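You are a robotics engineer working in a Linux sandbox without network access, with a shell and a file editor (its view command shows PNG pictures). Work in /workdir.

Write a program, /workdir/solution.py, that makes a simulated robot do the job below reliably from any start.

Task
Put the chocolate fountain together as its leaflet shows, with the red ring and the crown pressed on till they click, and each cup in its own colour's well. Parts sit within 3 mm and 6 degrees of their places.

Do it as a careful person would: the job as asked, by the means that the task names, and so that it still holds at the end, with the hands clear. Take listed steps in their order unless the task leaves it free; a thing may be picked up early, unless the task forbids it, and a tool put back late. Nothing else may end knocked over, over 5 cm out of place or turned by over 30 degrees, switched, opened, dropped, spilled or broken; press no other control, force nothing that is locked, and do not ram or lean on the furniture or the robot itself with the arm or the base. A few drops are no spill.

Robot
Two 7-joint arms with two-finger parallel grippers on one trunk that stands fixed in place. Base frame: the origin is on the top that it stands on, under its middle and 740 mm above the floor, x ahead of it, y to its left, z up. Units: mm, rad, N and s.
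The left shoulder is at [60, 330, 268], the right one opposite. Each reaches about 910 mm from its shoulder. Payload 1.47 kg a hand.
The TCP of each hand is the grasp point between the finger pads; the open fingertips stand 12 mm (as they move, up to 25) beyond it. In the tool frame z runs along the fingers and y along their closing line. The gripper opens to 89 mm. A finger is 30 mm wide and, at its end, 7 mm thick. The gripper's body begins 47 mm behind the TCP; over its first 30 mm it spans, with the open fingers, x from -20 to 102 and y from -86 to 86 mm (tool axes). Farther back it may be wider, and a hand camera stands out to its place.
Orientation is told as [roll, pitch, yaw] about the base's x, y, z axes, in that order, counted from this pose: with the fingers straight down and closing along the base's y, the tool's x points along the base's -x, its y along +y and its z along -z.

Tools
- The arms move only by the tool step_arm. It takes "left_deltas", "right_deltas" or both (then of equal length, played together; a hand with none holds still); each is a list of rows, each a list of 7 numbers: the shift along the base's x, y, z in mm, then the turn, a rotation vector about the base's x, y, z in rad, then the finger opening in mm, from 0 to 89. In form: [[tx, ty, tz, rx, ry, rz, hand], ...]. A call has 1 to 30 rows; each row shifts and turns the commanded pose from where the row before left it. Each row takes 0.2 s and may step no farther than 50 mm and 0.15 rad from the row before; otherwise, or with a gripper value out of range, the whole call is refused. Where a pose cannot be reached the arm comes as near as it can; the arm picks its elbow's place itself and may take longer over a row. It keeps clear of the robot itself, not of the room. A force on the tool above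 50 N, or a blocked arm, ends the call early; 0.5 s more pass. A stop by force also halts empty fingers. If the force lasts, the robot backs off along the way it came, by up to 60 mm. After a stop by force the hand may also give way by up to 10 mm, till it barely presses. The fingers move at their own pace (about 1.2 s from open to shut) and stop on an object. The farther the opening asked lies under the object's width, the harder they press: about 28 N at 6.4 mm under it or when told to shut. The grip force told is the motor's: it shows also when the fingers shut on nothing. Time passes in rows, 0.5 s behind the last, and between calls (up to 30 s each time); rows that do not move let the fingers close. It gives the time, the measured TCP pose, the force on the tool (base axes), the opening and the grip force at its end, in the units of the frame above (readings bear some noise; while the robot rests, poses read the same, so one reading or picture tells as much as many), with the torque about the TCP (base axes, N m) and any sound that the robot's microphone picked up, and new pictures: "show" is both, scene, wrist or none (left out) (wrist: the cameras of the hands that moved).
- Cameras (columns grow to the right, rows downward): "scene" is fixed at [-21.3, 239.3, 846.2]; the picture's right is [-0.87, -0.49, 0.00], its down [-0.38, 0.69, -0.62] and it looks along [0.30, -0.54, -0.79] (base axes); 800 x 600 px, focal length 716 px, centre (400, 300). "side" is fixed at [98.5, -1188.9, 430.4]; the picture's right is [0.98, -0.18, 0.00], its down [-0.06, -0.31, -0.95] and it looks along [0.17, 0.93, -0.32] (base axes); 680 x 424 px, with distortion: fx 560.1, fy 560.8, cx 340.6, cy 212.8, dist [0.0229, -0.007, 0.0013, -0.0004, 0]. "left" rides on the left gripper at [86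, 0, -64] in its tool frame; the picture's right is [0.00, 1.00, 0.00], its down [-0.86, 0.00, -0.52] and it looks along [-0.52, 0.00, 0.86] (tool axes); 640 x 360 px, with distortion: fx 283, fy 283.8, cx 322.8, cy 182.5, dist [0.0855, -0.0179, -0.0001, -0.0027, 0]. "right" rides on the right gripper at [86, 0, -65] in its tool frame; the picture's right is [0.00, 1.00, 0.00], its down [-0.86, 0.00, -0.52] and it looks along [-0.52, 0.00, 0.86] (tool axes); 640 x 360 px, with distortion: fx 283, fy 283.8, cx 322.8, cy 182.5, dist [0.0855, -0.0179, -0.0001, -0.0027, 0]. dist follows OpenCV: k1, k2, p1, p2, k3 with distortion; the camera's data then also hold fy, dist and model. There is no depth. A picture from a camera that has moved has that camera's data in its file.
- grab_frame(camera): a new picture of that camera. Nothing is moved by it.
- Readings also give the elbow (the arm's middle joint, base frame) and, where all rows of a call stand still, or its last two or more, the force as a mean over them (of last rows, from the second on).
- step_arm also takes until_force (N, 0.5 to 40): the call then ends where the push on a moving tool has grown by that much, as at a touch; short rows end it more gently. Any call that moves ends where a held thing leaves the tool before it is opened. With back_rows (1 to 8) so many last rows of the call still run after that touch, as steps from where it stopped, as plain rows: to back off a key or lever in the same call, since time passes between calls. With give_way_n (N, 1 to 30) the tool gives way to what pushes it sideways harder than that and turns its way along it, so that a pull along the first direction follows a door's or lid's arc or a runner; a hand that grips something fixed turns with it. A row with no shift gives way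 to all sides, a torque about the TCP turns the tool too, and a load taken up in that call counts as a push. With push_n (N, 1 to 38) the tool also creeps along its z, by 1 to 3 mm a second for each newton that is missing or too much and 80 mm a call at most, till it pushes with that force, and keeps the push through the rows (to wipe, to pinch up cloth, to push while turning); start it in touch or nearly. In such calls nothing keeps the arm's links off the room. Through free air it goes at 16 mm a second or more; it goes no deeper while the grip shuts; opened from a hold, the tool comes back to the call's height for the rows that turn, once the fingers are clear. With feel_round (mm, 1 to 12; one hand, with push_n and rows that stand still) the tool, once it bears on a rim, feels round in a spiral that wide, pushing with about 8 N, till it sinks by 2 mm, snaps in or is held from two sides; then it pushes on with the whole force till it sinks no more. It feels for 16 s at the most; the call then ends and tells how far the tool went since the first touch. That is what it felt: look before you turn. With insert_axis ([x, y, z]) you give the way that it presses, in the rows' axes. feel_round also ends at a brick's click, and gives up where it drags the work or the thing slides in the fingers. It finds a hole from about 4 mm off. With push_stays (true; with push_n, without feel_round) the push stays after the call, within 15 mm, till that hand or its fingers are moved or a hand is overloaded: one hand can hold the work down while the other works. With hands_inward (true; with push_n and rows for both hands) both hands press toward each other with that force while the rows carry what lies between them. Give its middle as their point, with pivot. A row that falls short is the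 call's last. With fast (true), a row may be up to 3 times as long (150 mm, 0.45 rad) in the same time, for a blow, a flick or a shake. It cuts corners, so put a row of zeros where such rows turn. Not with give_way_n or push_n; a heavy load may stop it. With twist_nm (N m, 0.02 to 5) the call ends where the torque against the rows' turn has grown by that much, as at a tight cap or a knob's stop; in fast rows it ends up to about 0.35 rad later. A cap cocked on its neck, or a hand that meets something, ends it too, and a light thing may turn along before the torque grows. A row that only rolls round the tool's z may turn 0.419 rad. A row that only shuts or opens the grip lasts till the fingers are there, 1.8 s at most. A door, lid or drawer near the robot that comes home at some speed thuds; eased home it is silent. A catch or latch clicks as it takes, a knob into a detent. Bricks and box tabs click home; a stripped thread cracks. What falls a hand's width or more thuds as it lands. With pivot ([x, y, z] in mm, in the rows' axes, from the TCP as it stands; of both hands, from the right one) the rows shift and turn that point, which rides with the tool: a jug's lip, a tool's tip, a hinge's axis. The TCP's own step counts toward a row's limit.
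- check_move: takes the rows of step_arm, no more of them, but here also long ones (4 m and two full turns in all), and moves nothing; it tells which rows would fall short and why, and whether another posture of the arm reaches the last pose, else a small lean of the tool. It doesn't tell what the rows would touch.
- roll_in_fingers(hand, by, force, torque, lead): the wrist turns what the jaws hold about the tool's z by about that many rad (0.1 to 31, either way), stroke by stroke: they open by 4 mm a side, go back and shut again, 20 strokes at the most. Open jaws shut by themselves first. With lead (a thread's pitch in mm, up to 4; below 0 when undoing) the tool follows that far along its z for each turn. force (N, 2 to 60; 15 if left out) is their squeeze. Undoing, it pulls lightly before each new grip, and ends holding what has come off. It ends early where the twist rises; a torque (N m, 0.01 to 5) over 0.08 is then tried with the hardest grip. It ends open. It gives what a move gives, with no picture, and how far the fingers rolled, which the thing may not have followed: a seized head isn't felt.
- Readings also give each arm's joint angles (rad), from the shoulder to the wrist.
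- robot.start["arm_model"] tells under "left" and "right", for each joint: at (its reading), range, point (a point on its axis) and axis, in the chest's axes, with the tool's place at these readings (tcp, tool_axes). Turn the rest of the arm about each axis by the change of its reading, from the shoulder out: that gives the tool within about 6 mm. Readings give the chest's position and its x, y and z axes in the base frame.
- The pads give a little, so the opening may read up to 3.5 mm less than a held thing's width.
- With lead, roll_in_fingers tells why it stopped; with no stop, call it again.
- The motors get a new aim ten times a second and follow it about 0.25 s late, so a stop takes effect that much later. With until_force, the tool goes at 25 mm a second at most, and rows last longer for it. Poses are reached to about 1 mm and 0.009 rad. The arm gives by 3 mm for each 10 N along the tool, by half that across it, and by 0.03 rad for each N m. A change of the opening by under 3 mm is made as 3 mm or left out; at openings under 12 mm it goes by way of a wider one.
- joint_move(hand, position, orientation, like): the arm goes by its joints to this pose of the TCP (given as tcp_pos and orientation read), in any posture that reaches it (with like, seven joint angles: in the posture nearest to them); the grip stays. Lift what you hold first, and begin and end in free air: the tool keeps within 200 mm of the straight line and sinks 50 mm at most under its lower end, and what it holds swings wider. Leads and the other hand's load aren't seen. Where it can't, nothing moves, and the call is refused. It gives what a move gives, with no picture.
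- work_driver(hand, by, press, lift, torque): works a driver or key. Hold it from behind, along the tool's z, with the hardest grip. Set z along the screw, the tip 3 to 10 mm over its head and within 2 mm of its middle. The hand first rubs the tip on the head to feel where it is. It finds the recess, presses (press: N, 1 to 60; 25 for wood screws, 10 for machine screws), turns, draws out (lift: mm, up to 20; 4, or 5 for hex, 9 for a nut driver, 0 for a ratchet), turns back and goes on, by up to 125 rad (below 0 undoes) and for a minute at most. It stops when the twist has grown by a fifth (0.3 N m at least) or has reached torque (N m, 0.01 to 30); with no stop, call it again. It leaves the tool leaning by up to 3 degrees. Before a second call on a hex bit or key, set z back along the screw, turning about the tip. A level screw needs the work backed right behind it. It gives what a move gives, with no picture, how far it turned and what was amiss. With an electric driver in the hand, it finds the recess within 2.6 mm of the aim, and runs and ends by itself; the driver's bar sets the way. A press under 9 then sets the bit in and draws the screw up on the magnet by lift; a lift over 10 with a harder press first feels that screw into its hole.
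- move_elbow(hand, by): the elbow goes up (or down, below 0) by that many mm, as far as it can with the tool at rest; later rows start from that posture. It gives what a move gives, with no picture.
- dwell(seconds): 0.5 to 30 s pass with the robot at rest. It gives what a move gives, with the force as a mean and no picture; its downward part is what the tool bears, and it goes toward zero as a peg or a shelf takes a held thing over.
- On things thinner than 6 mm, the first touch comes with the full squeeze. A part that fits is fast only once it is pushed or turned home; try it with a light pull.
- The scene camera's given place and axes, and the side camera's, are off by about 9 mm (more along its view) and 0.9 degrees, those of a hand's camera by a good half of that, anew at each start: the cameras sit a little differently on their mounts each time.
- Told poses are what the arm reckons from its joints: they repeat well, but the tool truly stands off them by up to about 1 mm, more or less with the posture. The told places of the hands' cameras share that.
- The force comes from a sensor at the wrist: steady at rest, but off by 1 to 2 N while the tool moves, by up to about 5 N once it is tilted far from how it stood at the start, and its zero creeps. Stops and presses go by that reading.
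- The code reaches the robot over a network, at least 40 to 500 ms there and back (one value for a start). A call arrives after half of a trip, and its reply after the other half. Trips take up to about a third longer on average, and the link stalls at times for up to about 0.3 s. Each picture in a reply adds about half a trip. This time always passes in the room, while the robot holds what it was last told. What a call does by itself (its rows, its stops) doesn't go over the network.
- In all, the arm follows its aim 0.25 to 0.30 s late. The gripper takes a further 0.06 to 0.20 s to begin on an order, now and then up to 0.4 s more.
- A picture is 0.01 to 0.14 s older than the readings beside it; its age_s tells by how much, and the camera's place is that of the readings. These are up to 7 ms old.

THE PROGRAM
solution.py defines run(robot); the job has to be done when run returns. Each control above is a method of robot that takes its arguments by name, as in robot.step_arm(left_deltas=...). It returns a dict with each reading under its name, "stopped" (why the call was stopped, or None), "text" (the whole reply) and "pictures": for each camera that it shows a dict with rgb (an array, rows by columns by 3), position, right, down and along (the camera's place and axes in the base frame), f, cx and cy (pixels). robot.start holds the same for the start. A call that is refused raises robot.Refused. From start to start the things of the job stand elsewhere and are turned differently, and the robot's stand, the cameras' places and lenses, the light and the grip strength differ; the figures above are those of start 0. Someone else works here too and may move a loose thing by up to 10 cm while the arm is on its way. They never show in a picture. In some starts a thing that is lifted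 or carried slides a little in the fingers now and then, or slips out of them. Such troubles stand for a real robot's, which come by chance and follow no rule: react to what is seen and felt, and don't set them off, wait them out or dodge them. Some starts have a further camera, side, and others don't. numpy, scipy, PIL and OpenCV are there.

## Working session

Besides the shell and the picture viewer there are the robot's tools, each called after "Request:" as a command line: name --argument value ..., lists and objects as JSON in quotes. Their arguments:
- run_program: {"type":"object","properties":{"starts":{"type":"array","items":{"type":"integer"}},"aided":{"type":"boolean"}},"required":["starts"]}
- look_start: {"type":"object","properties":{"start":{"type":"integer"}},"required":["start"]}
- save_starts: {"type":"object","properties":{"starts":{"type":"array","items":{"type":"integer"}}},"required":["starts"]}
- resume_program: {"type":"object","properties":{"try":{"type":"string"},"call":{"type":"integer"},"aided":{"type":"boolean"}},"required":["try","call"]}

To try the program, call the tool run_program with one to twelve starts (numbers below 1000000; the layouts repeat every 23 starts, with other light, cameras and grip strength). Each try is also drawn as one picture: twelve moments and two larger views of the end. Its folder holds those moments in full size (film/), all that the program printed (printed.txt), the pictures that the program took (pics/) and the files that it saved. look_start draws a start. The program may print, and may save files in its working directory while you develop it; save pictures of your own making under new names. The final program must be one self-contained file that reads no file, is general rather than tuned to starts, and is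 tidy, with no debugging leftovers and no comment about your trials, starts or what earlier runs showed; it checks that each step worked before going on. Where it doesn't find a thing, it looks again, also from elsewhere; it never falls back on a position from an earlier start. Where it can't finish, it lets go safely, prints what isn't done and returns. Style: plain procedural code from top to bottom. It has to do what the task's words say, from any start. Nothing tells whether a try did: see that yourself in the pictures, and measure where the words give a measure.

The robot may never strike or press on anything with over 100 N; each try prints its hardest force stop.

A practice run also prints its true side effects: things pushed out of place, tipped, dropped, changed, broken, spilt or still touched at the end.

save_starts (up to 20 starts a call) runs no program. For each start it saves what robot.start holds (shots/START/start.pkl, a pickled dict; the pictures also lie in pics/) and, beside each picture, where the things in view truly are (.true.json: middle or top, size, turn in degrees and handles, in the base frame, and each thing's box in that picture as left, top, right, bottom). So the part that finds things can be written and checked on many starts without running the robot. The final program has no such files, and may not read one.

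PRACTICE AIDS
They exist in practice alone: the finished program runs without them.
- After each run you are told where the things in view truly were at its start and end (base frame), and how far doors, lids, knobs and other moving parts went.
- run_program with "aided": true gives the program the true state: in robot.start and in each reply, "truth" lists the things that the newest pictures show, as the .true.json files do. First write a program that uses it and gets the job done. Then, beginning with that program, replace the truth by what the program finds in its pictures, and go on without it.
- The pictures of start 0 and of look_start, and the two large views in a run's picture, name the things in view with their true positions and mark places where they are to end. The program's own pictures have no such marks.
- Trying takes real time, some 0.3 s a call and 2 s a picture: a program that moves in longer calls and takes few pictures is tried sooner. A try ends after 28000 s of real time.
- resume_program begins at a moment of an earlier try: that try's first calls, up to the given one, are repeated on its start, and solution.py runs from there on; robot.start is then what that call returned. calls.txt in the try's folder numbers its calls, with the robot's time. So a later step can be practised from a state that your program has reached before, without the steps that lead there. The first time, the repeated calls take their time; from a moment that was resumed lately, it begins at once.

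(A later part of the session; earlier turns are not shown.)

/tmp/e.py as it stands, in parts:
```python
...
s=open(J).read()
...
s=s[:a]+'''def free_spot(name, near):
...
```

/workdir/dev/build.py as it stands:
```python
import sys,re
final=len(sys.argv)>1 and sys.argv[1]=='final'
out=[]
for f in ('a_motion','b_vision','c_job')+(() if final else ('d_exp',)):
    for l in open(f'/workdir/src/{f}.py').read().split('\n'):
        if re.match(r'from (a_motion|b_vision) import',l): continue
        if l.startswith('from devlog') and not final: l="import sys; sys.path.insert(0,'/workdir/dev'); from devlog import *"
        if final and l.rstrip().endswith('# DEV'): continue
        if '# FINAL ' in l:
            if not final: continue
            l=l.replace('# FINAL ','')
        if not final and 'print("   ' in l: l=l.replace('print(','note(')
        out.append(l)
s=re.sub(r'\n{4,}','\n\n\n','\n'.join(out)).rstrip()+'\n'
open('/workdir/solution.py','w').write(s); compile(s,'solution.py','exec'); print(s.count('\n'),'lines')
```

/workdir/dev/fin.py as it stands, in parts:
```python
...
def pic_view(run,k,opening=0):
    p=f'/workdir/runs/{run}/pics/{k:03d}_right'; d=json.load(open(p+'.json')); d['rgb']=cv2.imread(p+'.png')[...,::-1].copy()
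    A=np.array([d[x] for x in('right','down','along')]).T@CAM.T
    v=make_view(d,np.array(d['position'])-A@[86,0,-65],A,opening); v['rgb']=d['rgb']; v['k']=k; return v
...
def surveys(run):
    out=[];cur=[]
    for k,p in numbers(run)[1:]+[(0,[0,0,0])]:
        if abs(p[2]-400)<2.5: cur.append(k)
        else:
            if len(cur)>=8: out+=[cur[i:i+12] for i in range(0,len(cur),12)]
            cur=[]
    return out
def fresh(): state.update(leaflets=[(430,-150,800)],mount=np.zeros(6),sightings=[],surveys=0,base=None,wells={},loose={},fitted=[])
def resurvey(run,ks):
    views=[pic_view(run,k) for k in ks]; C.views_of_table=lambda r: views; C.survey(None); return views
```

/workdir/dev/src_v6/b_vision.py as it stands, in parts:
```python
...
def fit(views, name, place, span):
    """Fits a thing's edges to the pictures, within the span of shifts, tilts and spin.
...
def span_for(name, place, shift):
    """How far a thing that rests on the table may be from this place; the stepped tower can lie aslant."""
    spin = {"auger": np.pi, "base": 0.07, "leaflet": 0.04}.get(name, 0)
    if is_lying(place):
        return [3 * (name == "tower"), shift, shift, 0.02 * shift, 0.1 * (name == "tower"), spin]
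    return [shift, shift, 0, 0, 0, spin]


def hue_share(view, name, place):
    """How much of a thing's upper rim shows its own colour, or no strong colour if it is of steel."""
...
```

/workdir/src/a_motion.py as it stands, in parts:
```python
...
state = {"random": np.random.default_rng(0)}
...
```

```bash
cd /workdir && python3 dev/build.py && wc -l solution.py && cat dev/n.py
```

```text
1769 lines
1769 solution.py
import sys,re,glob
for d in sorted(glob.glob('/workdir/runs/'+sys.argv[1]+'*')):
    out=[]; cur=''; ns=0
    for l in open(d+'/notes.txt'):
        w=re.sub(r'[\[\]]',' ',l).split()
        if len(w)<3 or not w[0].lstrip('-').isdigit(): continue
        k=w[2]; f=lambda i: float(w[i]); t=' '.join(w[2:]).replace('; the commanded pose is now the measured one','').replace(' (right hand)','')
        if 'lean' in w[3:6]:
            n=w[2]; 
            if n==cur or f(-1)<1.5 or 'lying' in w: out.append(f'\n  {w[0]} '+t)
            cur=n; low=0; continue
        if l[8:17]==' '*9 or k in('study','stand','slid'): continue
        if k=='survey':
            ns+=1
            if ns>1: out.append(f'survey{w[3]}')
            continue
        if k=='seen' and f(3)>=0.5: continue
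        if k=='held' and f(3)>=0.5 and max(abs(f(4)),abs(f(5)))<2.6 and abs(f(6))<(4.6 if cur in('pink','teal','yellow') else 2.6) and abs(f(7))<0.09: continue
        if k=='fountain' and f(3)>=0.6 and max(abs(f(4)),abs(f(5)))<1.6: continue
        if k=='seated' and f(3)>=0.5 and abs(f(6))<3.5: continue
        if k=='carried':
            if w[3:5]==['True','True']: continue
            t=re.sub(r'\(\d.*\d\)','',t)
        if k=='lowered':
            low+=1
            if low<=(4 if cur=='auger' else 2): continue
        if k=='pressed': continue
        if k=='play' and 12<f(3)<26: continue
        if k=='end': t='end %ss'%w[1]
        if k in('landed','refused'): t=t[:14]
        out.append(f'{w[0]}:{cur[:3]} '+t[:90])
    L=open(d+'/notes.txt').read()
    print(d.split('/')[-1],'snaps',len(re.findall(r'pressed .*snap',L)),' | '.join(out)[:int(sys.argv[2]) if len(sys.argv)>2 else 1300])
```

Request:
run_program --starts '[161,2002,3004,3007]' --aided true

```text
start 161: the program ran to its end; ended at 1020 s after 587 calls; force stops 0; side effects: none; picture: runs/033_start161/film.png
truly, at the start (base frame, mm): fountain base middle [211.0, -206.0, 44.0], turned -90.0 degrees; fountain bowl middle [190.0, -21.0, 14.0], turned 172.0 degrees; fountain auger middle [283.0, -482.0, 61.0], turned -94.0 degrees; fountain tower middle [410.0, -407.0, 68.0], turned -138.0 degrees; large fountain tier middle [181.0, -434.0, 14.0], turned 150.0 degrees; medium fountain tier middle [360.0, -70.0, 14.0], turned -90.0 degrees; small fountain tier middle [354.0, -169.0, 14.0], turned -92.0 degrees; topping cup middle [300.0, -407.0, 17.0], turned -74.0 degrees; topping cup middle [393.0, -521.0, 17.0], turned 121.0 degrees; topping cup middle [311.0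, -346.0, 17.0], turned -93.0 degrees; sealing ring middle [410.0, 27.0, 5.0], turned 5.0 degrees; fountain crown middle [364.0, -271.0, 12.0], turned -80.0 degrees; spinner crank middle [714.0, -100.0, 288.0], turned to 0.0 degrees (shut 0.0, open 360.0); salad oil bottle middle [720.0, 80.0, 259.0], turned 170.0 degrees; bee guard middle [412.0, 170.0, 7.0], turned -90.0 degrees; feeder flower middle [356.0, 162.0, 5.0], turned -39.0 degrees
truly, at the end (base frame, mm): fountain base middle [209.0, -181.0, 44.0], turned -70.0 degrees; fountain bowl middle [234.0, -171.0, 64.0], turned 162.0 degrees; fountain auger middle [234.0, -171.0, 137.0], turned -9.0 degrees; fountain tower middle [234.0, -171.0, 122.0], turned -68.0 degrees; large fountain tier middle [234.0, -170.0, 108.0], turned -159.0 degrees; medium fountain tier middle [233.0, -170.0, 138.0], turned -40.0 degrees; small fountain tier middle [234.0, -170.0, 166.0], turned -112.0 degrees; topping cup middle [145.0, -139.0, 27.0], turned 47.0 degrees; topping cup middle [145.0, -205.0, 27.0], turned -12.0 degrees; topping cup middle [188.0, -253.0, 27.0], turned -53.0 degrees; sealing ring middle [234.0, -171.0, 71.0], turned 17.0 degrees; fountain crown middle [234.0, -171.0, 194.0], turned -58.0 degrees; feeder basin middle [245.0, 400.0, 12.0], turned -90.0 degrees; ant moat middle [350.0, 505.0, 11.0], turned -90.0 degrees; feeder flower middle [355.0, 344.0, 5.0], turned -90.0 degrees; bee guard middle [412.0, 335.0, 7.0], turned -90.0 degrees
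truly, parts that move: spinner crank turns from 0 (shut) to 360 (open) degrees: 0 at the start, 0 to 0 on the way, 0 at the end; spinner basket turns from 0 (shut) to 360 (open) degrees: 0 at the start, 0 to 0 on the way, 0 at the end
All parts are seen in their places

start 2002: the program ran to its end; ended at 1871 s after 825 calls; force stops 0; side effects: none; picture: runs/033_start2002/film.png
truly, at the start (base frame, mm): fountain base middle [258.0, -75.0, 44.0], turned -176.0 degrees; fountain bowl middle [92.0, 149.0, 14.0], turned -100.0 degrees; fountain auger middle [368.0, -330.0, 61.0], turned -73.0 degrees; fountain tower middle [454.0, -269.0, 68.0], turned -15.0 degrees; large fountain tier middle [237.0, -283.0, 14.0], turned 55.0 degrees; medium fountain tier middle [434.0, 120.0, 14.0], turned -38.0 degrees; small fountain tier middle [432.0, -24.0, 14.0], turned -118.0 degrees; topping cup middle [449.0, -345.0, 17.0], turned 127.0 degrees; topping cup middle [493.0, -181.0, 17.0], turned -114.0 degrees; topping cup middle [407.0, -191.0, 17.0], turned -2.0 degrees; sealing ring middle [555.0, 141.0, 5.0], turned 100.0 degrees; fountain crown middle [455.0, -115.0, 12.0], turned -90.0 degrees; spinner crank middle [764.0, 50.0, 288.0], turned to 0.0 degrees (shut 0.0, open 360.0); fountain leaflet middle [637.0, -171.0, 133.0], turned -91.0 degrees; feeder flower middle [406.0, 312.0, 5.0], turned -39.0 degrees; lid middle [770.0, 230.0, 354.0], turned 170.0 degrees
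truly, at the end (base frame, mm): fountain base middle [258.0, -75.0, 44.0], turned -176.0 degrees; fountain bowl middle [92.0, 149.0, 14.0], turned -100.0 degrees; fountain auger middle [368.0, -330.0, 61.0], turned -73.0 degrees; fountain tower middle [454.0, -269.0, 68.0], turned -15.0 degrees; large fountain tier middle [237.0, -283.0, 14.0], turned 55.0 degrees; medium fountain tier middle [434.0, 120.0, 14.0], turned -38.0 degrees; small fountain tier middle [432.0, -24.0, 14.0], turned -118.0 degrees; topping cup middle [345.0, -268.0, 20.0], turned 170.0 degrees; topping cup middle [253.0, -8.0, 27.0], turned -138.0 degrees; topping cup middle [195.0, -34.0, 27.0], turned 10.0 degrees; sealing ring middle [555.0, 141.0, 5.0], turned 100.0 degrees; fountain crown middle [455.0, -115.0, 12.0], turned -90.0 degrees; perch ring middle [280.0, 380.0, 12.0], turned -90.0 degrees; feeder flower middle [405.0, 433.0, 5.0], turned -73.0 degrees; feeder basin middle [295.0, 550.0, 12.0], turned -90.0 degrees; feeder flower middle [405.0, 372.0, 5.0], turned -56.0 degrees
truly, parts that move: spinner crank turns from 0 (shut) to 360 (open) degrees: 0 at the start, 0 to 0 on the way, 0 at the end
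The pink cup is not upright; turning it
The yellow cup is not upright; turning it
The teal cup is not upright; turning it
The pink cup was not taken; trying again
The yellow cup is not upright; turning it
The teal cup is not upright; turning it
The pink cup was not taken; trying again
The pink cup was not taken; trying again
The pink cup was not taken; trying again
The pink cup was not taken; trying again
The pink cup was not taken; trying again
The pink cup was not taken; trying again
The yellow cup is not upright; turning it
The yellow cup is not upright; turning it
Not done: bowl, ring, auger, tower, large tier, medium tier, small tier, crown, pink cup

start 3004: the program ran to its end; ended at 570 s after 325 calls; force stops 0; side effects: none; picture: runs/033_start3004/film.png
truly, at the start (base frame, mm): fountain base middle [303.0, -131.0, 44.0], turned -93.0 degrees; fountain bowl middle [184.0, 86.0, 14.0], turned -58.0 degrees; fountain auger middle [369.0, -445.0, 61.0], turned -93.0 degrees; fountain tower middle [458.0, -273.0, 68.0], turned 1.0 degrees; large fountain tier middle [260.0, -377.0, 14.0], turned 56.0 degrees; medium fountain tier middle [433.0, 49.0, 14.0], turned -8.0 degrees; small fountain tier middle [461.0, -86.0, 14.0], turned -117.0 degrees; topping cup middle [477.0, -405.0, 17.0], turned -16.0 degrees; topping cup middle [377.0, -313.0, 17.0], turned 132.0 degrees; topping cup middle [98.0, -143.0, 17.0], turned 53.0 degrees; sealing ring middle [517.0, 152.0, 5.0], turned -40.0 degrees; fountain crown middle [469.0, -187.0, 12.0], turned 92.0 degrees; spinner crank middle [764.0, -50.0, 288.0], turned to 0.0 degrees (shut 0.0, open 360.0); salad oil bottle middle [770.0, 130.0, 259.0], turned 170.0 degrees; fountain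 leaflet middle [634.0, -280.0, 133.0], turned -90.0 degrees; bee guard middle [462.0, 220.0, 7.0], turned -90.0 degrees
truly, at the end (base frame, mm): fountain base middle [303.0, -131.0, 44.0], turned -93.0 degrees; fountain bowl middle [330.0, -132.0, 64.0], turned -90.0 degrees; fountain auger middle [330.0, -132.0, 137.0], turned -153.0 degrees; fountain tower middle [458.0, -273.0, 68.0], turned 1.0 degrees; large fountain tier middle [260.0, -377.0, 14.0], turned 56.0 degrees; medium fountain tier middle [433.0, 49.0, 14.0], turned -8.0 degrees; small fountain tier middle [461.0, -86.0, 14.0], turned -117.0 degrees; topping cup middle [477.0, -405.0, 17.0], turned -16.0 degrees; topping cup middle [377.0, -313.0, 17.0], turned 132.0 degrees; topping cup middle [98.0, -143.0, 17.0], turned 53.0 degrees; sealing ring middle [330.0, -132.0, 71.0], turned -46.0 degrees; fountain crown middle [469.0, -187.0, 12.0], turned 92.0 degrees; feeder basin middle [295.0, 450.0, 12.0], turned -90.0 degrees; feeder flower middle [405.0, 394.0, 5.0], turned -90.0 degrees; perch ring middle [280.0, 280.0, 12.0], turned -90.0 degrees; feeder flower middle [405.0, 333.0, 5.0], turned -73.0 degrees
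truly, parts that move: spinner crank turns from 0 (shut) to 360 (open) degrees: 0 at the start, 0 to 0 on the way, 0 at the end
The auger is not upright; turning it
Not done: tower, large tier, medium tier, small tier, crown, pink cup, yellow cup, teal cup

start 3007: the program ran to its end; ended at 934 s after 455 calls; force stops 0; side effects: none; picture: runs/033_start3007/film.png
truly, at the start (base frame, mm): fountain base middle [260.0, -292.0, 44.0], turned -79.0 degrees; fountain bowl middle [133.0, -83.0, 14.0], turned -95.0 degrees; fountain auger middle [371.0, -564.0, 61.0], turned -107.0 degrees; fountain tower middle [441.0, -454.0, 68.0], turned 162.0 degrees; large fountain tier middle [267.0, -514.0, 14.0], turned 173.0 degrees; medium fountain tier middle [460.0, -51.0, 14.0], turned 18.0 degrees; small fountain tier middle [446.0, -176.0, 14.0], turned -152.0 degrees; topping cup middle [363.0, -471.0, 17.0], turned -90.0 degrees; topping cup middle [479.0, -525.0, 17.0], turned 177.0 degrees; topping cup middle [418.0, -325.0, 17.0], turned -33.0 degrees; sealing ring middle [271.0, -35.0, 5.0], turned -32.0 degrees; fountain crown middle [135.0, -472.0, 12.0], turned 102.0 degrees; fountain leaflet middle [634.0, -380.0, 133.0], turned -90.0 degrees; spinner crank middle [764.0, -150.0, 288.0], turned to 0.0 degrees (shut 0.0, open 360.0); lid middle [770.0, 30.0, 354.0], turned 170.0 degrees; feeder flower middle [406.0, 112.0, 5.0], turned -39.0 degrees
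truly, at the end (base frame, mm): fountain base middle [260.0, -292.0, 44.0], turned -79.0 degrees; fountain bowl middle [287.0, -287.0, 64.0], turned -105.0 degrees; fountain auger middle [286.0, -287.0, 137.0], turned 103.0 degrees; fountain tower middle [441.0, -454.0, 68.0], turned 162.0 degrees; large fountain tier middle [267.0, -514.0, 14.0], turned 173.0 degrees; medium fountain tier middle [460.0, -51.0, 14.0], turned 18.0 degrees; small fountain tier middle [447.0, -175.0, 14.0], turned -152.0 degrees; topping cup middle [363.0, -471.0, 17.0], turned -90.0 degrees; topping cup middle [479.0, -525.0, 17.0], turned 177.0 degrees; topping cup middle [418.0, -325.0, 17.0], turned -33.0 degrees; sealing ring middle [286.0, -287.0, 71.0], turned -98.0 degrees; fountain crown middle [135.0, -472.0, 12.0], turned 102.0 degrees; feeder basin middle [295.0, 350.0, 12.0], turned -90.0 degrees; ant moat middle [400.0, 455.0, 11.0], turned -90.0 degrees; feeder flower middle [405.0, 294.0, 5.0], turned -90.0 degrees; bee guard middle [462.0, 285.0, 7.0], turned -90.0 degrees
truly, parts that move: spinner crank turns from 0 (shut) to 360 (open) degrees: 0 at the start, 0 to 0 on the way, 0 at the end
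The bowl was not taken; trying again
The auger is not upright; turning it
Not done: tower, large tier, medium tier, small tier, crown, pink cup, yellow cup, teal cup
```

```bash
cd /workdir && python3 dev/n.py 033 2500; grep -n -A6 "pink" runs/033_start2002/notes.txt | tail -70 | cut -c1-220
```

```text
033_start161 snaps 2 11: ye 394,-521 0.98 ri 410,27 0.98 pi 301,-408 0.95 te 310,-347 0.95 sm 354,-169 0.92 me 360, | 50:med landed off 268 | 
  69 yellow cup lean -0.50 1.03 | 74:yel lowered True -0.2 -0.6 8.9 | 74:yel felt 141.1 -203.8 13.4 | 74:yel lowered True -5.4 1.1 2.9 | 84:pin carried True False 15.75 None | 90:pin end 1016s
033_start2002 snaps 0 11: ye 494,-180 0.97 ri 556,143 0.97 me 434,122 0.96 sm 432,-23 0.94 te 407,-190 0.92 cr 455,- | 14: turning pink cup True 450.1 -344.4 34.0 0.0 0.0 -1.0 | 
  14 pink cup lying lean 0.65 9.20 | 17:pin held 0.17 0.0 1.2 -0.0 0.00 36.30 | 17:pin carried True False 13.07 None | 19:pin put down 349.8 -249.8 18.7 | 19:pin turning yellow cup True 494.4 -180.2 34.0 0.0 0.0 -1.0 | 
  19 yellow cup lying lean 0.65 9.20 | 22:yel carried True False 27.28 None | 24:yel put down 290.2 109.2 18.1 | 24:yel turning teal cup True 407.0 -190.0 34.0 0.0 0.0 -1.0 | 
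  24 teal cup lying lean 0.65 9.20 | 27:tea carried True False 14.79 None | 29:tea put down 380.2 -170.2 21.1 | survey12 | 41:tea ri 556,143 0.97 me 434,121 0.96 sm 432,-23 0.95 cr 455,-114 0.90 ye 262,131 0.90 LYING la  | 41:tea turning pink cup False 347.5 -250.0 20.0 -0.2 -1.0 0.0 | 41:tea turning yellow cup True 291.5 113.1 20.0 -0.9 0.5 -0.0 | 
  41 yellow cup lying lean 1.00 8.00 | 44:yel carried True False 16.61 None | 46:yel put down 290.0 110.5 -0.1 | 46:yel turning teal cup False 347.5 -181.6 20.0 1.0 0.2 0.0 | 
  46 teal cup lying lean -0.65 9.20 | 49:tea carried True False 12.18 None | 51:tea put down 360.1 -209.9 2.5 | survey12 | 63:tea me 434,121 0.97 ri 556,143 0.97 te 362,-210 0.96 sm 432,-23 0.96 ye 290,112 0.92 INVERTED  | survey12 | 75:tea ri 556,143 0.97 te 362,-210 0.96 me 433,121 0.95 sm 432,-23 0.95 pi 342,-284 0.93 LYING la | 
  78 pink cup lying lean -0.65 9.20 | 79:pin seen 0.41 -1.1 0.1 0.0 | survey12 | 91:pin ri 556,143 0.97 te 362,-210 0.96 me 434,121 0.96 sm 432,-23 0.95 ye 290,111 0.95 INVERTED  | survey12 | 106:pin ri 556,142 0.98 sm 432,-23 0.96 me 434,121 0.96 te 362,-210 0.96 ye 290,112 0.94 INVERTED  | 
  109 pink cup lying lean -0.65 9.20 | 110:pin seen 0.34 -0.0 -0.2 0.0 | survey12 | 122:pin ri 556,143 0.96 me 434,121 0.96 sm 432,-23 0.95 te 362,-210 0.95 la 236,-283 0.92 cr 455,- | 
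  125 pink cup lying lean -0.65 9.20 | 126:pin seen 0.35 -0.7 0.7 0.0 | survey12 | 138:pin ri 556,143 0.97 me 434,121 0.96 te 362,-210 0.96 sm 432,-23 0.95 cr 455,-114 0.92 ye 290,1 | survey12 | 153:pin ri 555,142 0.97 te 362,-210 0.95 sm 432,-23 0.94 me 433,121 0.94 ye 290,111 0.92 INVERTED  | 
  156 pink cup lying lean -0.65 9.20 | 157:pin seen 0.40 -0.8 0.7 0.0 | survey12 | 169:pin ri 556,142 0.97 me 434,121 0.96 sm 432,-23 0.95 te 362,-210 0.95 ye 290,111 0.93 INVERTED  | 172:pin step pink cup False | 
  172 yellow cup lying lean 0.65 9.20 | 175:yel carried True False 23.53 None | 177:yel put 
033_start3004 snaps 1 11: ri 516,150 0.98 ye 377,-314 0.97 me 433,48 0.96 te 98,-144 0.95 sm 460,-87 0.95 pi 477,-40 | 29:rin carried True False 21.75 None | 30:rin held 0.76 -8.8 1.4 2.0 0.12 26.10 | 31:rin put down 380.9 -441.0 10.8 | 31:rin laid down True | survey12 | 43:rin ye 377,-314 0.97 me 433,48 0.96 te 97,-144 0.94 pi 477,-406 0.93 sm 461,-87 0.92 cr 469,-1 | 
  46 auger lying lean -0.80 10.00 | 49:aug carried True False 45.10 None | 51:aug put down 380.9 -409.3 0.5 | survey12 | 63:aug ye 377,-314 0.97 me 433,48 0.95 te 97,-144 0.94 cr 469,-188 0.93 sm 461,-87 0.91 pi 477,-4 | 
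  66 auger lean 0 10.00 | 72:aug step True | 72:aug end 568s
033_start3007 snaps 1 11: ri 273,-35 0.98 ye 479,-525 0.97 pi 363,-471 0.97 me 460,-50 0.95 sm 447,-176 0.94 te 419, | 16:bow seen -0.03 -1.3 0.3 0.0 | survey12 | 28:bow ri 272,-35 0.98 pi 364,-470 0.96 ye 479,-525 0.96 me 460,-50 0.95 sm 446,-176 0.95 te 419, | 
  31 bowl lean 0 10.00 | 36:bow lowered True -0.7 -1.4 0.1 | 47:rin carried True False 15.50 None | 48:rin held 0.71 -11.2 -0.7 -1.2 0.15 25.30 | 49:rin put down 320.0 -129.9 15.8 | 49:rin laid down True | survey12 | 61:rin ye 479,-525 0.98 pi 364,-470 0.96 me 460,-50 0.95 te 419,-324 0.93 sm 448,-175 0.90 la 268 | 
  64 auger lying lean -0.80 10.00 | 67:aug carried True False 28.10 None | 69:aug put down 329.8 -120.6 1.1 | survey12 | 81:aug ye 479,-525 0.98 pi 364,-470 0.97 me 461,-50 0.96 sm 448,-175 0.95 te 419,-324 0.91 la 268 | 
  84 auger lean 0 10.00 | 89:aug lowered True 0.3 0.2 9.3 | 89:aug lowered True 0.3 0.3 9.2 | 89:aug lowered True 0.1 0.3 9.6 | 89:aug felt 290.1 -284.0 79.1 | 89:aug lowered True 2.8 2.8 3.1 | 89:aug lowered True 2.7 3.4 -0.9 | 90:aug step True | 90:aug end 932s
4: 14  108 turning pink cup True [450.1 -344.4 34.0] [0.0 0.0 -1.0]
5: 14  108 pink cup lying lean 0.65 9.20
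6- 15  120    seen 0.94 [-1.1 0.4 0.0]
7- 16  130    seen 0.85 [-0.6 2.9 0.0]
8- 17  137    held 0.17 [0.0 1.2 -0.0] 0.00 36.30
9- 17  147    carried True False 13.07 [] None
10- 18  148    held 0.79 [0.0 1.3 -0.9] -0.00 36.30
11- 19  154    held 0.86 [0.0 0.0 -0.0] -0.00 36.30
--
33: 41  351 turning pink cup False [347.5 -250.0 20.0] [-0.2 -1.0 0.0]
34- 41  351 turning yellow cup True [291.5 113.1 20.0] [-0.9 0.5 -0.0]
35- 41  351 yellow cup lying lean 1.00 8.00
36- 42  394    seen 0.73 [0.3 -0.6 0.0]
37- 43  402    seen 0.60 [0.4 -0.5 0.0]
38- 44  407    held 0.56 [-0.3 -0.2 -0.0] 0.00 38.10
39- 44  417    carried True False 16.61 [] None
--
57: 78  690 pink cup lying lean -0.65 9.20
58- 79  706    seen 0.41 [-1.1 0.1 0.0]
59- 91  774 survey 12 0.94 [258.9 -100.5 0.0] 1.63 (539.06 -170.55 220) ([3.4 -0.7 4.3 1.9 -2.8 -0.5] 0.27)
60- 91  774        ri 556,143 0.97 te 362,-210 0.96 me 434,121 0.96 sm 432,-23 0.95 ye 290,111 0.95 INVERTED cr 455,-114 0.93 la 236,-283 0.89 to 454,-268 0.88 bo 91,150 0.85 pi 347,-249 0.76 LYING au 368,-330 0.70
61- 94  821 study 3 [258.6 -100.1 0.0] 1.63 ([3.4 -0.7 4.3 1.9 -2.7 -0.5] 0.27)
62-106  878 survey 12 0.94 [259.1 -100.7 0.0] 1.64 (539.06 -170.55 220) ([3.4 -0.7 4.3 2.0 -2.8 -0.5] 0.28)
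63-106  878        ri 556,142 0.98 sm 432,-23 0.96 me 434,121 0.96 te 362,-210 0.96 ye 290,112 0.94 INVERTED cr 455,-114 0.90 la 236,-283 0.89 to 454,-268 0.87 bo 91,150 0.85 pi 342,-283 0.80 LYING au 368,-330 0.71
--
65:109  926 pink cup lying lean -0.65 9.20
66-110  940    seen 0.34 [-0.0 -0.2 0.0]
67-122 1006 survey 12 0.94 [259.1 -100.7 0.0] 1.63 (539.06 -170.55 220) ([3.4 -0.7 4.3 2.0 -2.8 -0.5] 0.28)
68-122 1006        ri 556,143 0.96 me 434,121 0.96 sm 432,-23 0.95 te 362,-210 0.95 la 236,-283 0.92 cr 455,-114 0.91 pi 342,-284 0.90 LYING ye 290,111 0.89 INVERTED to 454,-268 0.87 bo 91,150 0.83 au 368,-330 0.69
69-125 1052 study 3 [258.6 -100.0 0.0] 1.63 ([3.4 -0.7 4.2 2.1 -2.8 -0.5] 0.28)
70:125 1052 pink cup lying lean -0.65 9.20
71-126 1067    seen 0.35 [-0.7 0.7 0.0]
72-138 1127 survey 12 0.94 [259.3 -100.5 0.0] 1.64 (539.06 -170.55 220) ([3.4 -0.7 4.3 2.0 -2.8 -0.5] 0.28)
73-138 1127        ri 556,143 0.97 me 434,121 0.96 te 362,-210 0.96 sm 432,-23 0.95 cr 455,-114 0.92 ye 290,112 0.92 INVERTED la 236,-283 0.91 to 454,-268 0.87 bo 91,150 0.84 pi 347,-249 0.75 LYING au 368,-330 0.70
74-141 1174 study 3 [258.6 -100.1 0.0] 1.63 ([3.4 -0.7 4.3 2.1 -2.8 -0.5] 0.28)
75-153 1243 survey 12 0.95 [259.3 -100.7 0.0] 1.64 (539.06 -170.55 220) ([3.4 -0.7 4.3 2.0 -2.7 -0.5] 0.28)
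76-153 1243        ri 555,142 0.97 te 362,-210 0.95 sm 432,-23 0.94 me 433,121 0.94 ye 290,111 0.92 INVERTED cr 455,-114 0.92 pi 342,-284 0.91 LYING la 237,-283 0.91 to 454,-268 0.89 bo 91,150 0.84 au 368,-330 0.69
--
78:156 1283 pink cup lying lean -0.65 9.20
79-157 1296    seen 0.40 [-0.8 0.7 0.0]
80-169 1353 survey 12 0.94 [259.1 -100.8 0.0] 1.63 (539.06 -170.55 220) ([3.4 -0.7 4.3 2.1 -2.8 -0.5] 0.27)
81-169 1353        ri 556,142 0.97 me 434,121 0.96 sm 432,-23 0.95 te 362,-210 0.95 ye 290,111 0.93 INVERTED cr 455,-114 0.92 la 236,-283 0.89 to 454,-268 0.87 bo 91,150 0.84 pi 348,-250 0.74 LYING au 368,-330 0.71
82-172 1400 study 3 [258.6 -100.1 0.0] 1.63 ([3.4 -0.7 4.2 2.1 -2.8 -0.5] 0.28)
83:172 1400 step pink cup False
84-172 1400 yellow cup lying lean 0.65 9.20
85-173 1408    seen 0.94 [-0.8 1.2 0.0]
86-174 1418    seen 0.81 [1.2 -3.4 0.0]
87-175 1431    held 0.71 [0.0 -0.1 0.0] -0.00 37.50
88-175 1441    carried True False 23.53 [] None
89-176 1444    held 0.89 [-0.0 0.4 0.8] -0.00 37.50
```

```bash
cd /workdir && cat dev/sheet.py; cat dev/fin.py | head -40; ls runs/033_start2002/pics | sed -n '1,400p' | wc -l; sed -n 1,521p src/b_vision.py | grep -n "def "
```

```text
import sys,glob,json,cv2,numpy as np
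# run, first index, last index, [step], [cols]
d='/workdir/runs/'+sys.argv[1]
P=sorted(glob.glob(d+'/pics/*_right.png'),key=lambda p:int(p.split('/')[-1].split('_')[0]))
def num(p): return int(p.split('/')[-1].split('_')[0])
if len(sys.argv)==2:
    print(' '.join(f"{num(p)}:{','.join(str(int(v)) for v in json.load(open(p[:-4]+'.json'))['position'])}" for p in P)); sys.exit()
want=[int(x) for a in sys.argv[2:] for x in (range(int(a.split('-')[0]),int(a.split('-')[1])+1) if '-' in a else [a])]
T=[]
for p in P:
    if num(p) in want:
        t=cv2.resize(cv2.imread(p),(400,225),interpolation=cv2.INTER_AREA); t=np.uint8(255*(t/255)**0.75); cv2.putText(t,str(num(p)),(5,22),0,0.7,(255,255,255),2); T.append(t)
T+=[0*T[0]]*(-len(T)%4)
cv2.imwrite('/tmp/sheet.png',np.vstack([np.hstack(T[i:i+4]) for i in range(0,len(T),4)]))
# views from the saved pictures of any run (also final builds)
from vis import *
import json, c_job as C
C.note=lambda *a: None; C.mount=lambda: None
CAM=np.array([[0,1,0],[-0.857,0,-0.515],[-0.515,0,0.857]]).T
def pic_view(run,k,opening=0):
    p=f'/workdir/runs/{run}/pics/{k:03d}_right'; d=json.load(open(p+'.json')); d['rgb']=cv2.imread(p+'.png')[...,::-1].copy()
    A=np.array([d[x] for x in('right','down','along')]).T@CAM.T
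    v=make_view(d,np.array(d['position'])-A@[86,0,-65],A,opening); v['rgb']=d['rgb']; v['k']=k; return v
def numbers(run):
    return sorted((int(os.path.basename(p).split('_')[0]),json.load(open(p))['position']) for p in glob.glob(f'/workdir/runs/{run}/pics/*_right.json'))
def surveys(run):
    out=[];cur=[]
    for k,p in numbers(run)[1:]+[(0,[0,0,0])]:
        if abs(p[2]-400)<2.5: cur.append(k)
        else:
            if len(cur)>=8: out+=[cur[i:i+12] for i in range(0,len(cur),12)]
            cur=[]
    return out
def fresh(): state.update(leaflets=[(430,-150,800)],mount=np.zeros(6),sightings=[],surveys=0,base=None,wells={},loose={},fitted=[])
def resurvey(run,ks):
    views=[pic_view(run,k) for k in ks]; C.views_of_table=lambda r: views; C.survey(None); return views
400
33:def heading(angle):
37:def pieces_of(name, spin):
46:def seat_of(name, spin):
52:def shape_of(name):
56:def height_of(name):
60:def inside(shape, points, spin):
70:def outline(name, spin, eye):
101:def leaflet_outline(spin):
109:def edge_field(colours):
116:def make_view(picture, tcp, axes, opening):
125:def camera_pose(view, mount=None):
131:def project(view, points, mount=None):
141:def sample(image, pixels):
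146:def open_area(view):
162:def pivot_of(name):
166:def posed(name, place, change):
173:def expected_edges(view, name, place):
186:def edge_support(view, expected, changes):
193:def share_seen(view, expected, change):
199:def fit(views, name, place, span):
220:def fit_sparingly(view, name, place, spans):
239:def upright(point, spin=0.0):
243:def is_upright(place):
247:def is_lying(place):
251:def end_for_end(name, place):
257:def table_colour(views):
263:def likeness(colours, name):
273:def plan_pixels(view, height):
280:def ring_kernel(radius, width=1.0):
288:def evidence(view, name):
315:def peaks(score, count, taken):
327:def standing_spots(views, name, slack, count, taken=()):
334:def lying_places(views, name, taken):
356:def span_for(name, place, shift):
364:def hue_share(view, name, place):
376:def quality_of(views, name, place, shares):
382:def rate(views, name, place, shift):
388:def least_quality(name, place):
395:def shows_top(view, name, place):
401:def note_sightings(views, name, place, shift):
412:def calibrate():
420:    def errors(x):
433:def find_base(views):
445:def match_wells(views, base):
454:def find_leaflet(views):
460:def cylinders_of(name, place):
476:def find_lying(views, name, taken):
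485:def pointed_rightly(views, name, place):
500:def best_readings(rated, only_clear):
511:def find_parts(views, names, taken):
```

```bash
cd /workdir && python3 dev/sheet.py 033_start2002 | tr ' ' '\n' | sed -n 76,84p; sed -n 330,521p src/b_vision.py
```

```text
343:396,-116,399
347:237,-196,399
351:227,-181,236
353:344,-100,236
355:228,-19,237
365:346,-251,243
372:189,-625,399
375:349,-625,400
377:269,-545,400
    maps = np.sort([cv2.dilate(evidence(view, name), near) for view in views], 0)
    return peaks(cv2.GaussianBlur(maps[-2:].mean(0), (0, 0), 1 + slack / 4), count, taken)


def lying_places(views, name, taken):
    """For each way that a toppled part may point, the likeliest place for it to lie."""
    radius, half = LYING_RADIUS[shape_of(name)], height_of(name) / 2
    tint, cover = 0, 0.5
    for view in views:
        pixels, area = plan_pixels(view, radius), open_area(view)
        tint = tint + sample(likeness(view["colours"], name) * area, pixels)
        cover = cover + sample(area, pixels)
    xs, ys = np.meshgrid(TABLE[0] + CELL * np.arange(tint.shape[1]), TABLE[2] + CELL * np.arange(tint.shape[0]))
    tint = tint * (gap_to_room(np.dstack([xs, ys, 0 * xs, 0 * xs])[:, :, None], taken) > 0)
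    cells, places = CELL * np.stack(np.meshgrid(np.arange(-64, 65), np.arange(-64, 65)), -1), []
    for angle in np.radians(np.arange(0, 360, 15)):
        along, across = np.moveaxis(cells @ turn(2, angle)[:2, :2], -1, 0)
        body = (np.abs(along) < half) & (np.abs(across) < radius - 6)
        margin = np.abs(np.maximum(np.abs(along) - half, np.abs(across) - radius) - 10) < 4
        inner, left, right = (cv2.filter2D(tint / cover, -1, np.float32(part / part.sum()))
                              for part in (body, margin & (across > 0), margin & (across < 0)))
        foot = peaks(inner - np.maximum(left, right), 1, taken)[0] - half * heading(angle) + radius * UP
        places.append((foot, turn(2, angle) @ turn(1, np.pi / 2), 0.0))
    return places


def span_for(name, place, shift):
    """How far a thing that rests on the table may be from this place; the stepped tower can lie aslant."""
    spin = {"auger": np.pi, "base": 0.07, "leaflet": 0.04}.get(name, 0)
    if is_lying(place):
        return [3 * (name == "tower"), shift, shift, 0.02 * shift, 0.1 * (name == "tower"), spin]
    return [shift, shift, 0, 0, 0, spin]


def hue_share(view, name, place):
    """How much of a thing's upper rim shows its own colour, or no strong colour if it is of steel."""
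    if name in ("base", "tower", "auger"):
        return 1
    radius, height = np.mean(SECTION[shape_of(name)][:2], 0)
    pixels = project(view, place[0] + (radius * heading(np.arange(0, 6.2, 0.2)) + height * UP) @ place[1].T)
    seen = sample(open_area(view), pixels)[0] > 0.9
    colours = sample(view["colours"], pixels)[0]
    right = likeness(colours, name) if name in HUES else np.ptp(colours - state["table colour"], axis=1) < 0.25
    return right[seen].sum() / max(seen.sum(), 5)


def quality_of(views, name, place, shares):
    """How well a thing shows, by its edges and its colour, in the two best pictures."""
    scores = sorted(share * min(0.4 + hue_share(view, name, place), 1) for view, share in zip(views, shares))
    return np.mean(scores[-2:]) if scores else 0


def rate(views, name, place, shift):
    """Fits a thing that stands upright; returns how well it shows, and its place."""
    place, shares = fit(views, name, place, span_for(name, place, shift))
    return quality_of(views, name, place, shares), place


def least_quality(name, place):
    """How well a part has to show to count as found; the auger and a toppled tower show fewer edges."""
    if name in CUPS:
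        return 0.68 if is_lying(place) else 0.58
    return 0.45 if name == "auger" or is_lying(place) else 0.58


def shows_top(view, name, place):
    """Whether a thing is seen from above; a view from the side doesn't tell how far off it is."""
    ray = (camera_pose(view)[0] - place[0]) @ place[1] - pivot_of(name)
    return ray[2] > 0.45 * np.linalg.norm(ray)


def note_sightings(views, name, place, shift):
    """Notes the ray along which each picture shows a thing that stands still, to calibrate the camera by."""
    height = 45 if name == "base" else SECTION[shape_of(name)][0][1]
    for view in views:
        found, share = fit([view], name, place, span_for(name, place, shift))
        if share[0] > 0.6 and name != "auger" and is_upright(place) and shows_top(view, name, place):
            eye, axes = camera_pose(view)
            point, key = found[0] + height * UP, f"{name} {state['surveys']}"
            state["sightings"].append((key, view["eye"], view["axes"], (point - eye) @ axes, point))


def calibrate():
    """Finds how the camera must sit on its mount for all sightings of each thing to agree."""
    if not state["sightings"]:
        return
    keys, eyes, axes, rays, points = (np.array(column) for column in zip(*state["sightings"]))
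    _, leading, mark = np.unique(keys, return_index=True, return_inverse=True)
    spread = np.hypot(0.4, 0.0015 * np.linalg.norm(rays, axis=1, keepdims=True))

    def errors(x):
        eye = eyes + axes @ x[:3]
        ray = np.einsum("nij,nj->ni", axes, Rotation.from_rotvec(x[3:6] / 500).apply(rays))
        hit = eye[:, :2] + ray[:, :2] * ((points[:, 2] - eye[:, 2]) / ray[:, 2])[:, None]
        return np.r_[((hit - (points[leading, :2] + x[6:].reshape(-1, 2))[mark]) / spread).ravel(), x[:6] / 10]

    x = np.r_[state["mount"] * [1, 1, 1, 500, 500, 500], np.zeros(2 * len(leading))]
    for loss in ("soft_l1", "cauchy"):
        x = least_squares(errors, x, loss=loss, f_scale=2, ftol=1e-5).x
    state["mount"] = x[:6] / [1, 1, 1, 500, 500, 500]
    state["residual"] = np.sqrt(np.median(errors(x) ** 2))  # DEV


def find_base(views):
    spot = standing_spots(views, "base", 9, 1)[0]
    around = np.arange(0, 2 * np.pi, 0.03)
    tint = 0
    for view in views:
        pixels = project(view, spot + WELL_RADIUS * heading(around[:, None] + WELL_ANGLES)[:, :, None] + 19 * UP
                         + 22 * heading(np.arange(0, 6.2, 0.4))).reshape(len(around), -1, 2)
        colours = sample(view["colours"], pixels)
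        tint = tint + sum(likeness(colours, cup) for cup in CUPS).mean(1)
    return upright(spot, around[np.argmax(gaussian_filter1d(tint, 6, mode="wrap"))])


def match_wells(views, base):
    """Which way each cup's well lies from the base's middle well, by the wells' colours."""
    rims = (base[0] + WELL_RADIUS * heading(base[2] + WELL_ANGLES)[:, None] + 19 * UP
            + 22.3 * heading(np.arange(0, 6.2, 0.2)))
    tints = sum(np.array([likeness(sample(view["colours"], project(view, rims)), cup).mean(1) for cup in CUPS])
                for view in views)
    return dict(zip(CUPS, WELL_ANGLES[linear_sum_assignment(-tints)[1]]))


def find_leaflet(views):
    places = [upright((x, y, 0)) for x in range(420, 600, 45) for y in range(-550, -100, 45)]
    fits = [fit(views, "leaflet", place, span_for("leaflet", place, 25)) for place in places]
    return max(fits, key=lambda found: np.sum(found[1] ** 2))


def cylinders_of(name, place):
    """Upright cylinders (x, y, radius, top) that hold a thing."""
    if is_lying(place):
        radius = LYING_RADIUS[shape_of(name)]
        axis = place[0] + np.linspace(8, height_of(name) - 8, 6)[:, None] * place[1][:, 2]
        return [(x, y, radius, z + radius) for x, y, z in axis]
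    if not is_upright(place):
        return [(*place[0][:2], max(SECTION[shape_of(name)])[0], place[0][2])]
    found = []
    for shape, at in pieces_of(name, place[2]):
        section = np.array(SECTION[shape], float)
        x, y, z = place[0] + at
        found += [(x, y, *size) for size in BULK.get(shape, [section.max(0)]) + np.array([0, z])]
    return found


def find_lying(views, name, taken):
    """Rates a toppled part at its likeliest place; its ends tell which way it points and how far along it lies."""
    _, (foot, axes, _) = max((rate(views, name, place, 8) for place in lying_places(views, name, taken)), key=first)
    half, reverse = height_of(name) / 2, turn(2, np.pi) @ axes
    middles = foot + (half + np.arange(-40, 41, 10))[:, None] * axes[:, 2]
    return max((rate(views, name, (middle - half * way[:, 2], way, 0.0), 6)
                for middle in middles for way in (axes, reverse)), key=first)


def pointed_rightly(views, name, place):
    """A cup's place, end for end if need be: its open end is the one that is darker in its middle than at its rim."""
    if name not in CUPS:
        return place
    rings = np.array([4, 8, 12, 18.4])[:, None, None] * heading(np.arange(0, 6.2, 0.26)) + height_of(name) * UP
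    votes = 0
    for way, (origin, axes, _) in ((1, place), (-1, end_for_end(name, place))):
        for view in views:
            pixels = project(view, origin + rings @ axes.T)
            if shows_top(view, name, (origin, axes, 0)) and sample(open_area(view), pixels).min() > 0.9:
                light = sample(view["colours"], pixels).mean(-1)
                votes += way * np.clip(light[3].mean() - light[:3].mean() - 0.25, -0.3, 0.3)
    return place if votes >= 0 else end_for_end(name, place)


def best_readings(rated, only_clear):
    """Gives each part its best place, and each spot of the table to the part that shows best there."""
    found = {}
    for quality, place, name in sorted(rated, key=first, reverse=True):
        vacant = all(np.linalg.norm(place[0] - other[0]) > 35 for other in found.values())
        margin = only_clear * (0.28 if name in CUPS else 0.12)
        if quality > least_quality(name, place) + margin and name not in found and vacant:
            found[name] = place
    return found


def find_parts(views, names, taken):
    """Where the named parts are on the table; one that doesn't clearly stand is looked for lying as well."""
    rated = [(*rate(views, name, upright(spot), 6), name)
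             for name in names for spot in standing_spots(views, name, 3, 6, taken)]
    clear = best_readings(rated, True)
    taken = taken + [cylinder for name, place in clear.items() for cylinder in cylinders_of(name, place)]
    for name in names:
        if name not in clear and shape_of(name) in LYING_RADIUS:
            rated.append((*find_lying(views, name, taken), name))
    state['rated'] = rated  # DEV
    return {name: pointed_rightly(views, name, place) for name, place in best_readings(rated, False).items()}
```

```bash
cd /workdir && python3 dev/sheet.py 033_start2002 | tr ' ' '\n' | grep -v ",39[89]$\|,40[01]$" | tr '\n' ' '
```

```text
0:411,-434,385 45:202,-165,236 48:344,-99,236 50:215,-25,237 59:490,-459,132 66:490,-458,53 71:490,-459,32 78:348,-251,243 83:349,-253,183 95:492,-56,132 101:490,-56,52 111:491,-59,32 121:288,113,243 126:287,110,183 141:363,-74,133 145:362,-73,53 152:363,-74,33 161:376,-171,243 164:378,-171,183 217:173,183,147 220:172,181,67 224:172,181,47 233:313,101,236 238:316,100,176 248:377,-174,243 254:379,-175,163 259:377,-174,143 264:382,-89,132 269:384,-89,71 351:227,-181,236 353:344,-100,236 355:228,-19,237 365:346,-251,243 409:202,-166,237 411:343,-100,236 413:228,-19,237 451:202,-166,236 453:344,-100,236 455:228,-19,236 463:346,-251,243 503:202,-166,237 505:344,-100,236 507:227,-19,237 515:346,-251,243 552:203,-166,236 554:345,-99,236 556:214,-25,236 596:243,-185,236 598:342,-115,236 600:228,-19,237 607:346,-251,242 645:203,-166,236 647:344,-100,237 649:228,-19,237 653:247,227,132 658:247,227,53 667:246,226,31 675:287,110,243 679:288,108,183 722:202,-166,237 724:344,-99,237 726:228,-19,236 730:154,91,147 733:153,88,67 738:153,89,47 750:271,90,236 752:272,89,176 794:202,-166,237 797:344,-100,236 799:228,-19,237 806:282,114,246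 809:283,112,167 817:282,113,146 826:246,-14,246 828:247,-14,197 839:247,-15,235 847:357,-217,246 851:354,-217,166 859:356,-217,146 868:195,-40,246 872:195,-40,196 884:195,-40,235 
```

```bash
cd /workdir && python3 dev/sheet.py 033_start2002 78 83 365 463 515 607 161 675
```

```text
(no output)
```

View /tmp/sheet.png

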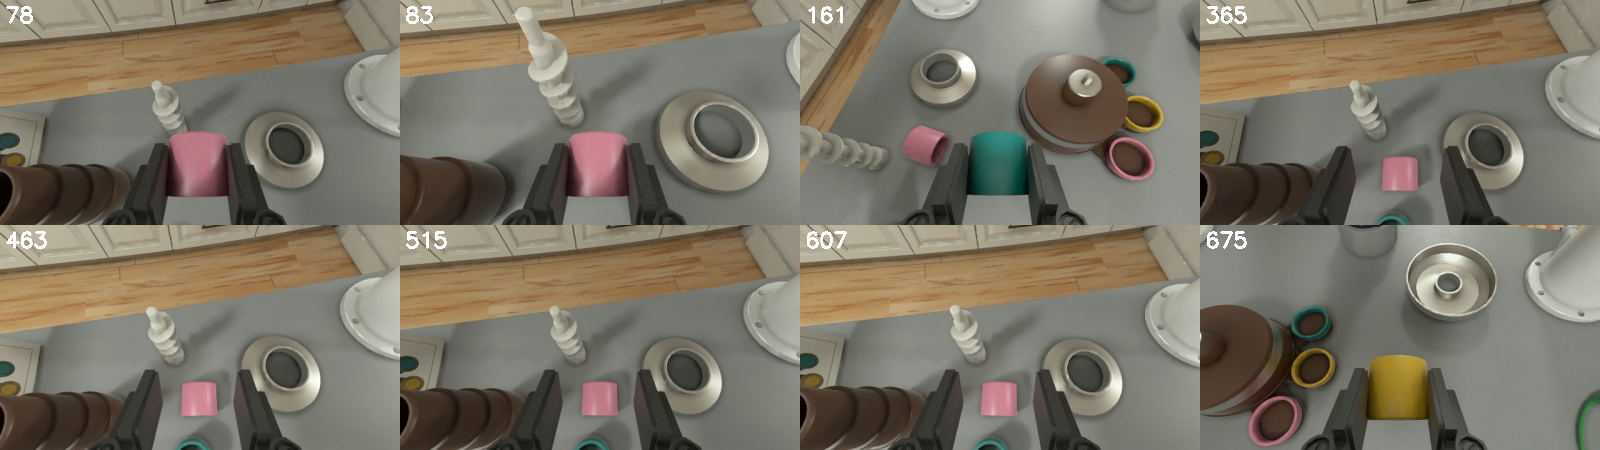

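```bash
cd /workdir/dev && cat > t_ly.py <<'E'
from fin import *
import b_vision as B
fresh(); run='033_start2002'
S=surveys(run); print([s[0] for s in S])
state['mount']=np.array([3.4,-0.7,4.3,0.0040,-0.0056,-0.001])
print(open('devlog.py').read()[:900] if os.path.exists('devlog.py') else '')
views=resurvey(run,S[3]); print(state['mount'])
pl=state['loose']['pink cup']; print(pl[0],pl[1][:,2])
for k in (365,463,515,607):
    v=pic_view(run,k,56)
    p,sh=fit([v],'pink cup',pl,span_for('pink cup',pl,8))
    print(k,sh,hue_share(v,'pink cup',p),p[0])
E
python3 t_ly.py 2>&1 | tail -30; sed -n 255,272p ../src/b_vision.py; sed -n 1,32p ../src/b_vision.py
```

```text
[6, 177, 280, 315, 372, 419, 472, 521, 562, 613, 692, 764]
import pickle, numpy as np, sys, copy
LOG=[]; trace=[]; LINES=[]
def _state():
    f=sys._getframe(1)
    while 'state' not in f.f_globals: f=f.f_back
    return f.f_globals['state']
def fmt(x):
    if isinstance(x,(float,np.floating)): return '%.2f'%x
    if isinstance(x,np.ndarray): return '['+' '.join('%.1f'%v for v in x.ravel())+']'
    if isinstance(x,tuple): return '('+' '.join(map(fmt,x))+')'
    return str(x)
def note(*a):
    s=_state(); line='%3d %4.0f '%(len(LOG)-1,s['reading']['clock'])+' '.join(map(fmt,a)); LINES.append(line)
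    if s.get('loud'): print(line)
    else: open('notes.txt','a').write(line+'\n')
def mount():
    s=_state(); return (s['mount']*[1,1,1,500,500,500],s.get('residual'))
def record(r):
    s=_state(); p=dict(r['pictures']['right']); p.update(tag=sys._getframe(2).f_code.co_name,state={k:v for k,v in r.items() if k not in('pictures',)},truth=r.get('truth'
[ 3.53945993e+00 -7.41873972e-01  4.45988274e+00  3.59448282e-03
 -5.78780853e-03 -1.60841579e-03]
[ 342.03946652 -283.70448253   20.        ] [ 1.64727287e-01  9.86339151e-01 -1.83413209e-16]
365 [0.854406] 0.07544659799145113 [ 340.90584251 -283.55328282   20.        ]
463 [0.84326065] 0.06827246758245653 [ 341.36961201 -283.07904115   20.        ]
515 [0.8513094] 0.06387827857848137 [ 341.27306411 -282.84441033   20.        ]
607 [0.84932196] 0.1203132983176939 [ 341.3667735  -282.85250777   20.        ]


def table_colour(views):
    points = np.stack(np.meshgrid(np.arange(100, 430, 8), np.arange(-550, 100, 8), 0), -1).reshape(-1, 3)
    return np.median(np.vstack([sample(view["colours"], project(view, points))[0][
        sample(open_area(view), project(view, points))[0] > 0.9] for view in views]), 0)


def likeness(colours, name):
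    """How nearly each colour has the hue of this thing, up to 1; the auger is only lighter than the table."""
    red, green, blue = np.moveaxis(colours - state["table colour"], -1, 0)
    if name == "auger":
        return np.clip(red / 0.4, -0.25, 1)
    a, b = red - (green + blue) / 2, 0.866 * (green - blue)
    off = (np.degrees(np.arctan2(b, a)) - HUES[name] + 180) % 360 - 180
    return np.clip(np.hypot(a, b) / 0.1 - 1, 0, 1) * np.clip(2 - np.abs(off) / (20 if "teal" in name else 7), 0, 1)


from a_motion import *  # DEV

# ---------------------------------------------------------------- the parts' shapes

# Sections (radius, height) of the turned parts; each begins with the inner and outer edge of its upper rim.
SECTION = {
    "base": [(17, 75), (17, 50), (58, 50), (62.5, 0), (0, 0), (0, 75)],
    "well": [(20.4, 19), (24.2, 19), (24, 0), (0, 0), (0, 11), (20.3, 11)],
    "bowl": [(63, 28), (66, 28), (63.5, 11.5), (53, 0), (21, 0), (17.2, 4), (17.2, 16), (21, 16), (21, 4), (49, 4),
             (60.5, 14)],
    "ring": [(17.2, 9.5), (22, 9), (21.6, 0), (17.2, 1)],
    "auger": [(4, 122), (4, 102), (5.5, 102), (5.5, 14), (12.5, 14), (12.5, 0), (0, 0), (0, 122)],
    "tower": [(14.3, 136), (17.3, 135), (17.3, 111), (20.3, 110.5), (20.3, 83), (23.3, 82.5), (23.3, 53), (26.3, 52),
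              (26.2, 0), (14.3, 0)],
    "large tier": [(23.9, 27), (27.3, 27), (27.3, 15.5), (48, 9.2), (51.8, 0), (23.9, 12.6)],
    "medium tier": [(20.9, 27), (24.3, 27), (24.3, 15.5), (39, 9.2), (42.8, 0), (20.9, 12.6)],
    "small tier": [(17.9, 27), (21.3, 27), (21.3, 15.5), (31, 9.2), (34.8, 0), (17.9, 12.6)],
    "crown": [(21.8, 24), (24.9, 24), (21, 12), (21, 0), (18, 0), (7.6, 12), (18, 12.5)],
    "cup": [(16.75, 34), (20.1, 34), (20, 0), (0, 0), (0, 6), (16.75, 6)],
}
BULK = {"base": [(62.5, 50), (17, 87)], "tower": [(26.3, 53), (23.3, 83), (20.3, 111), (17.3, 136)],
        "auger": [(13, 100), (5, 122)], "large tier": [(52, 14), (27.3, 27)], "medium tier": [(43, 14), (24.3, 27)],
        "small tier": [(35, 14), (21.3, 27)]}
SEAT = {"bowl": 50, "ring": 66, "auger": 76, "tower": 54, "large tier": 94, "medium tier": 124, "small tier": 152,
        "crown": 182, "cup": 10.5}
LYING_RADIUS = {"auger": 13, "tower": 26, "cup": 20}
CUPS = ["pink cup", "yellow cup", "teal cup"]
LEAFLET = np.array([166, 210, 265])
WELL_RADIUS, WELL_ANGLES = 94, np.radians([-40, 0, 40])
FLIGHT_RADIUS, FLIGHT_PITCH, FLIGHT_THICKNESS, FLIGHT_ENDS = 13.1, 20, 2.2, (17, 98)
```

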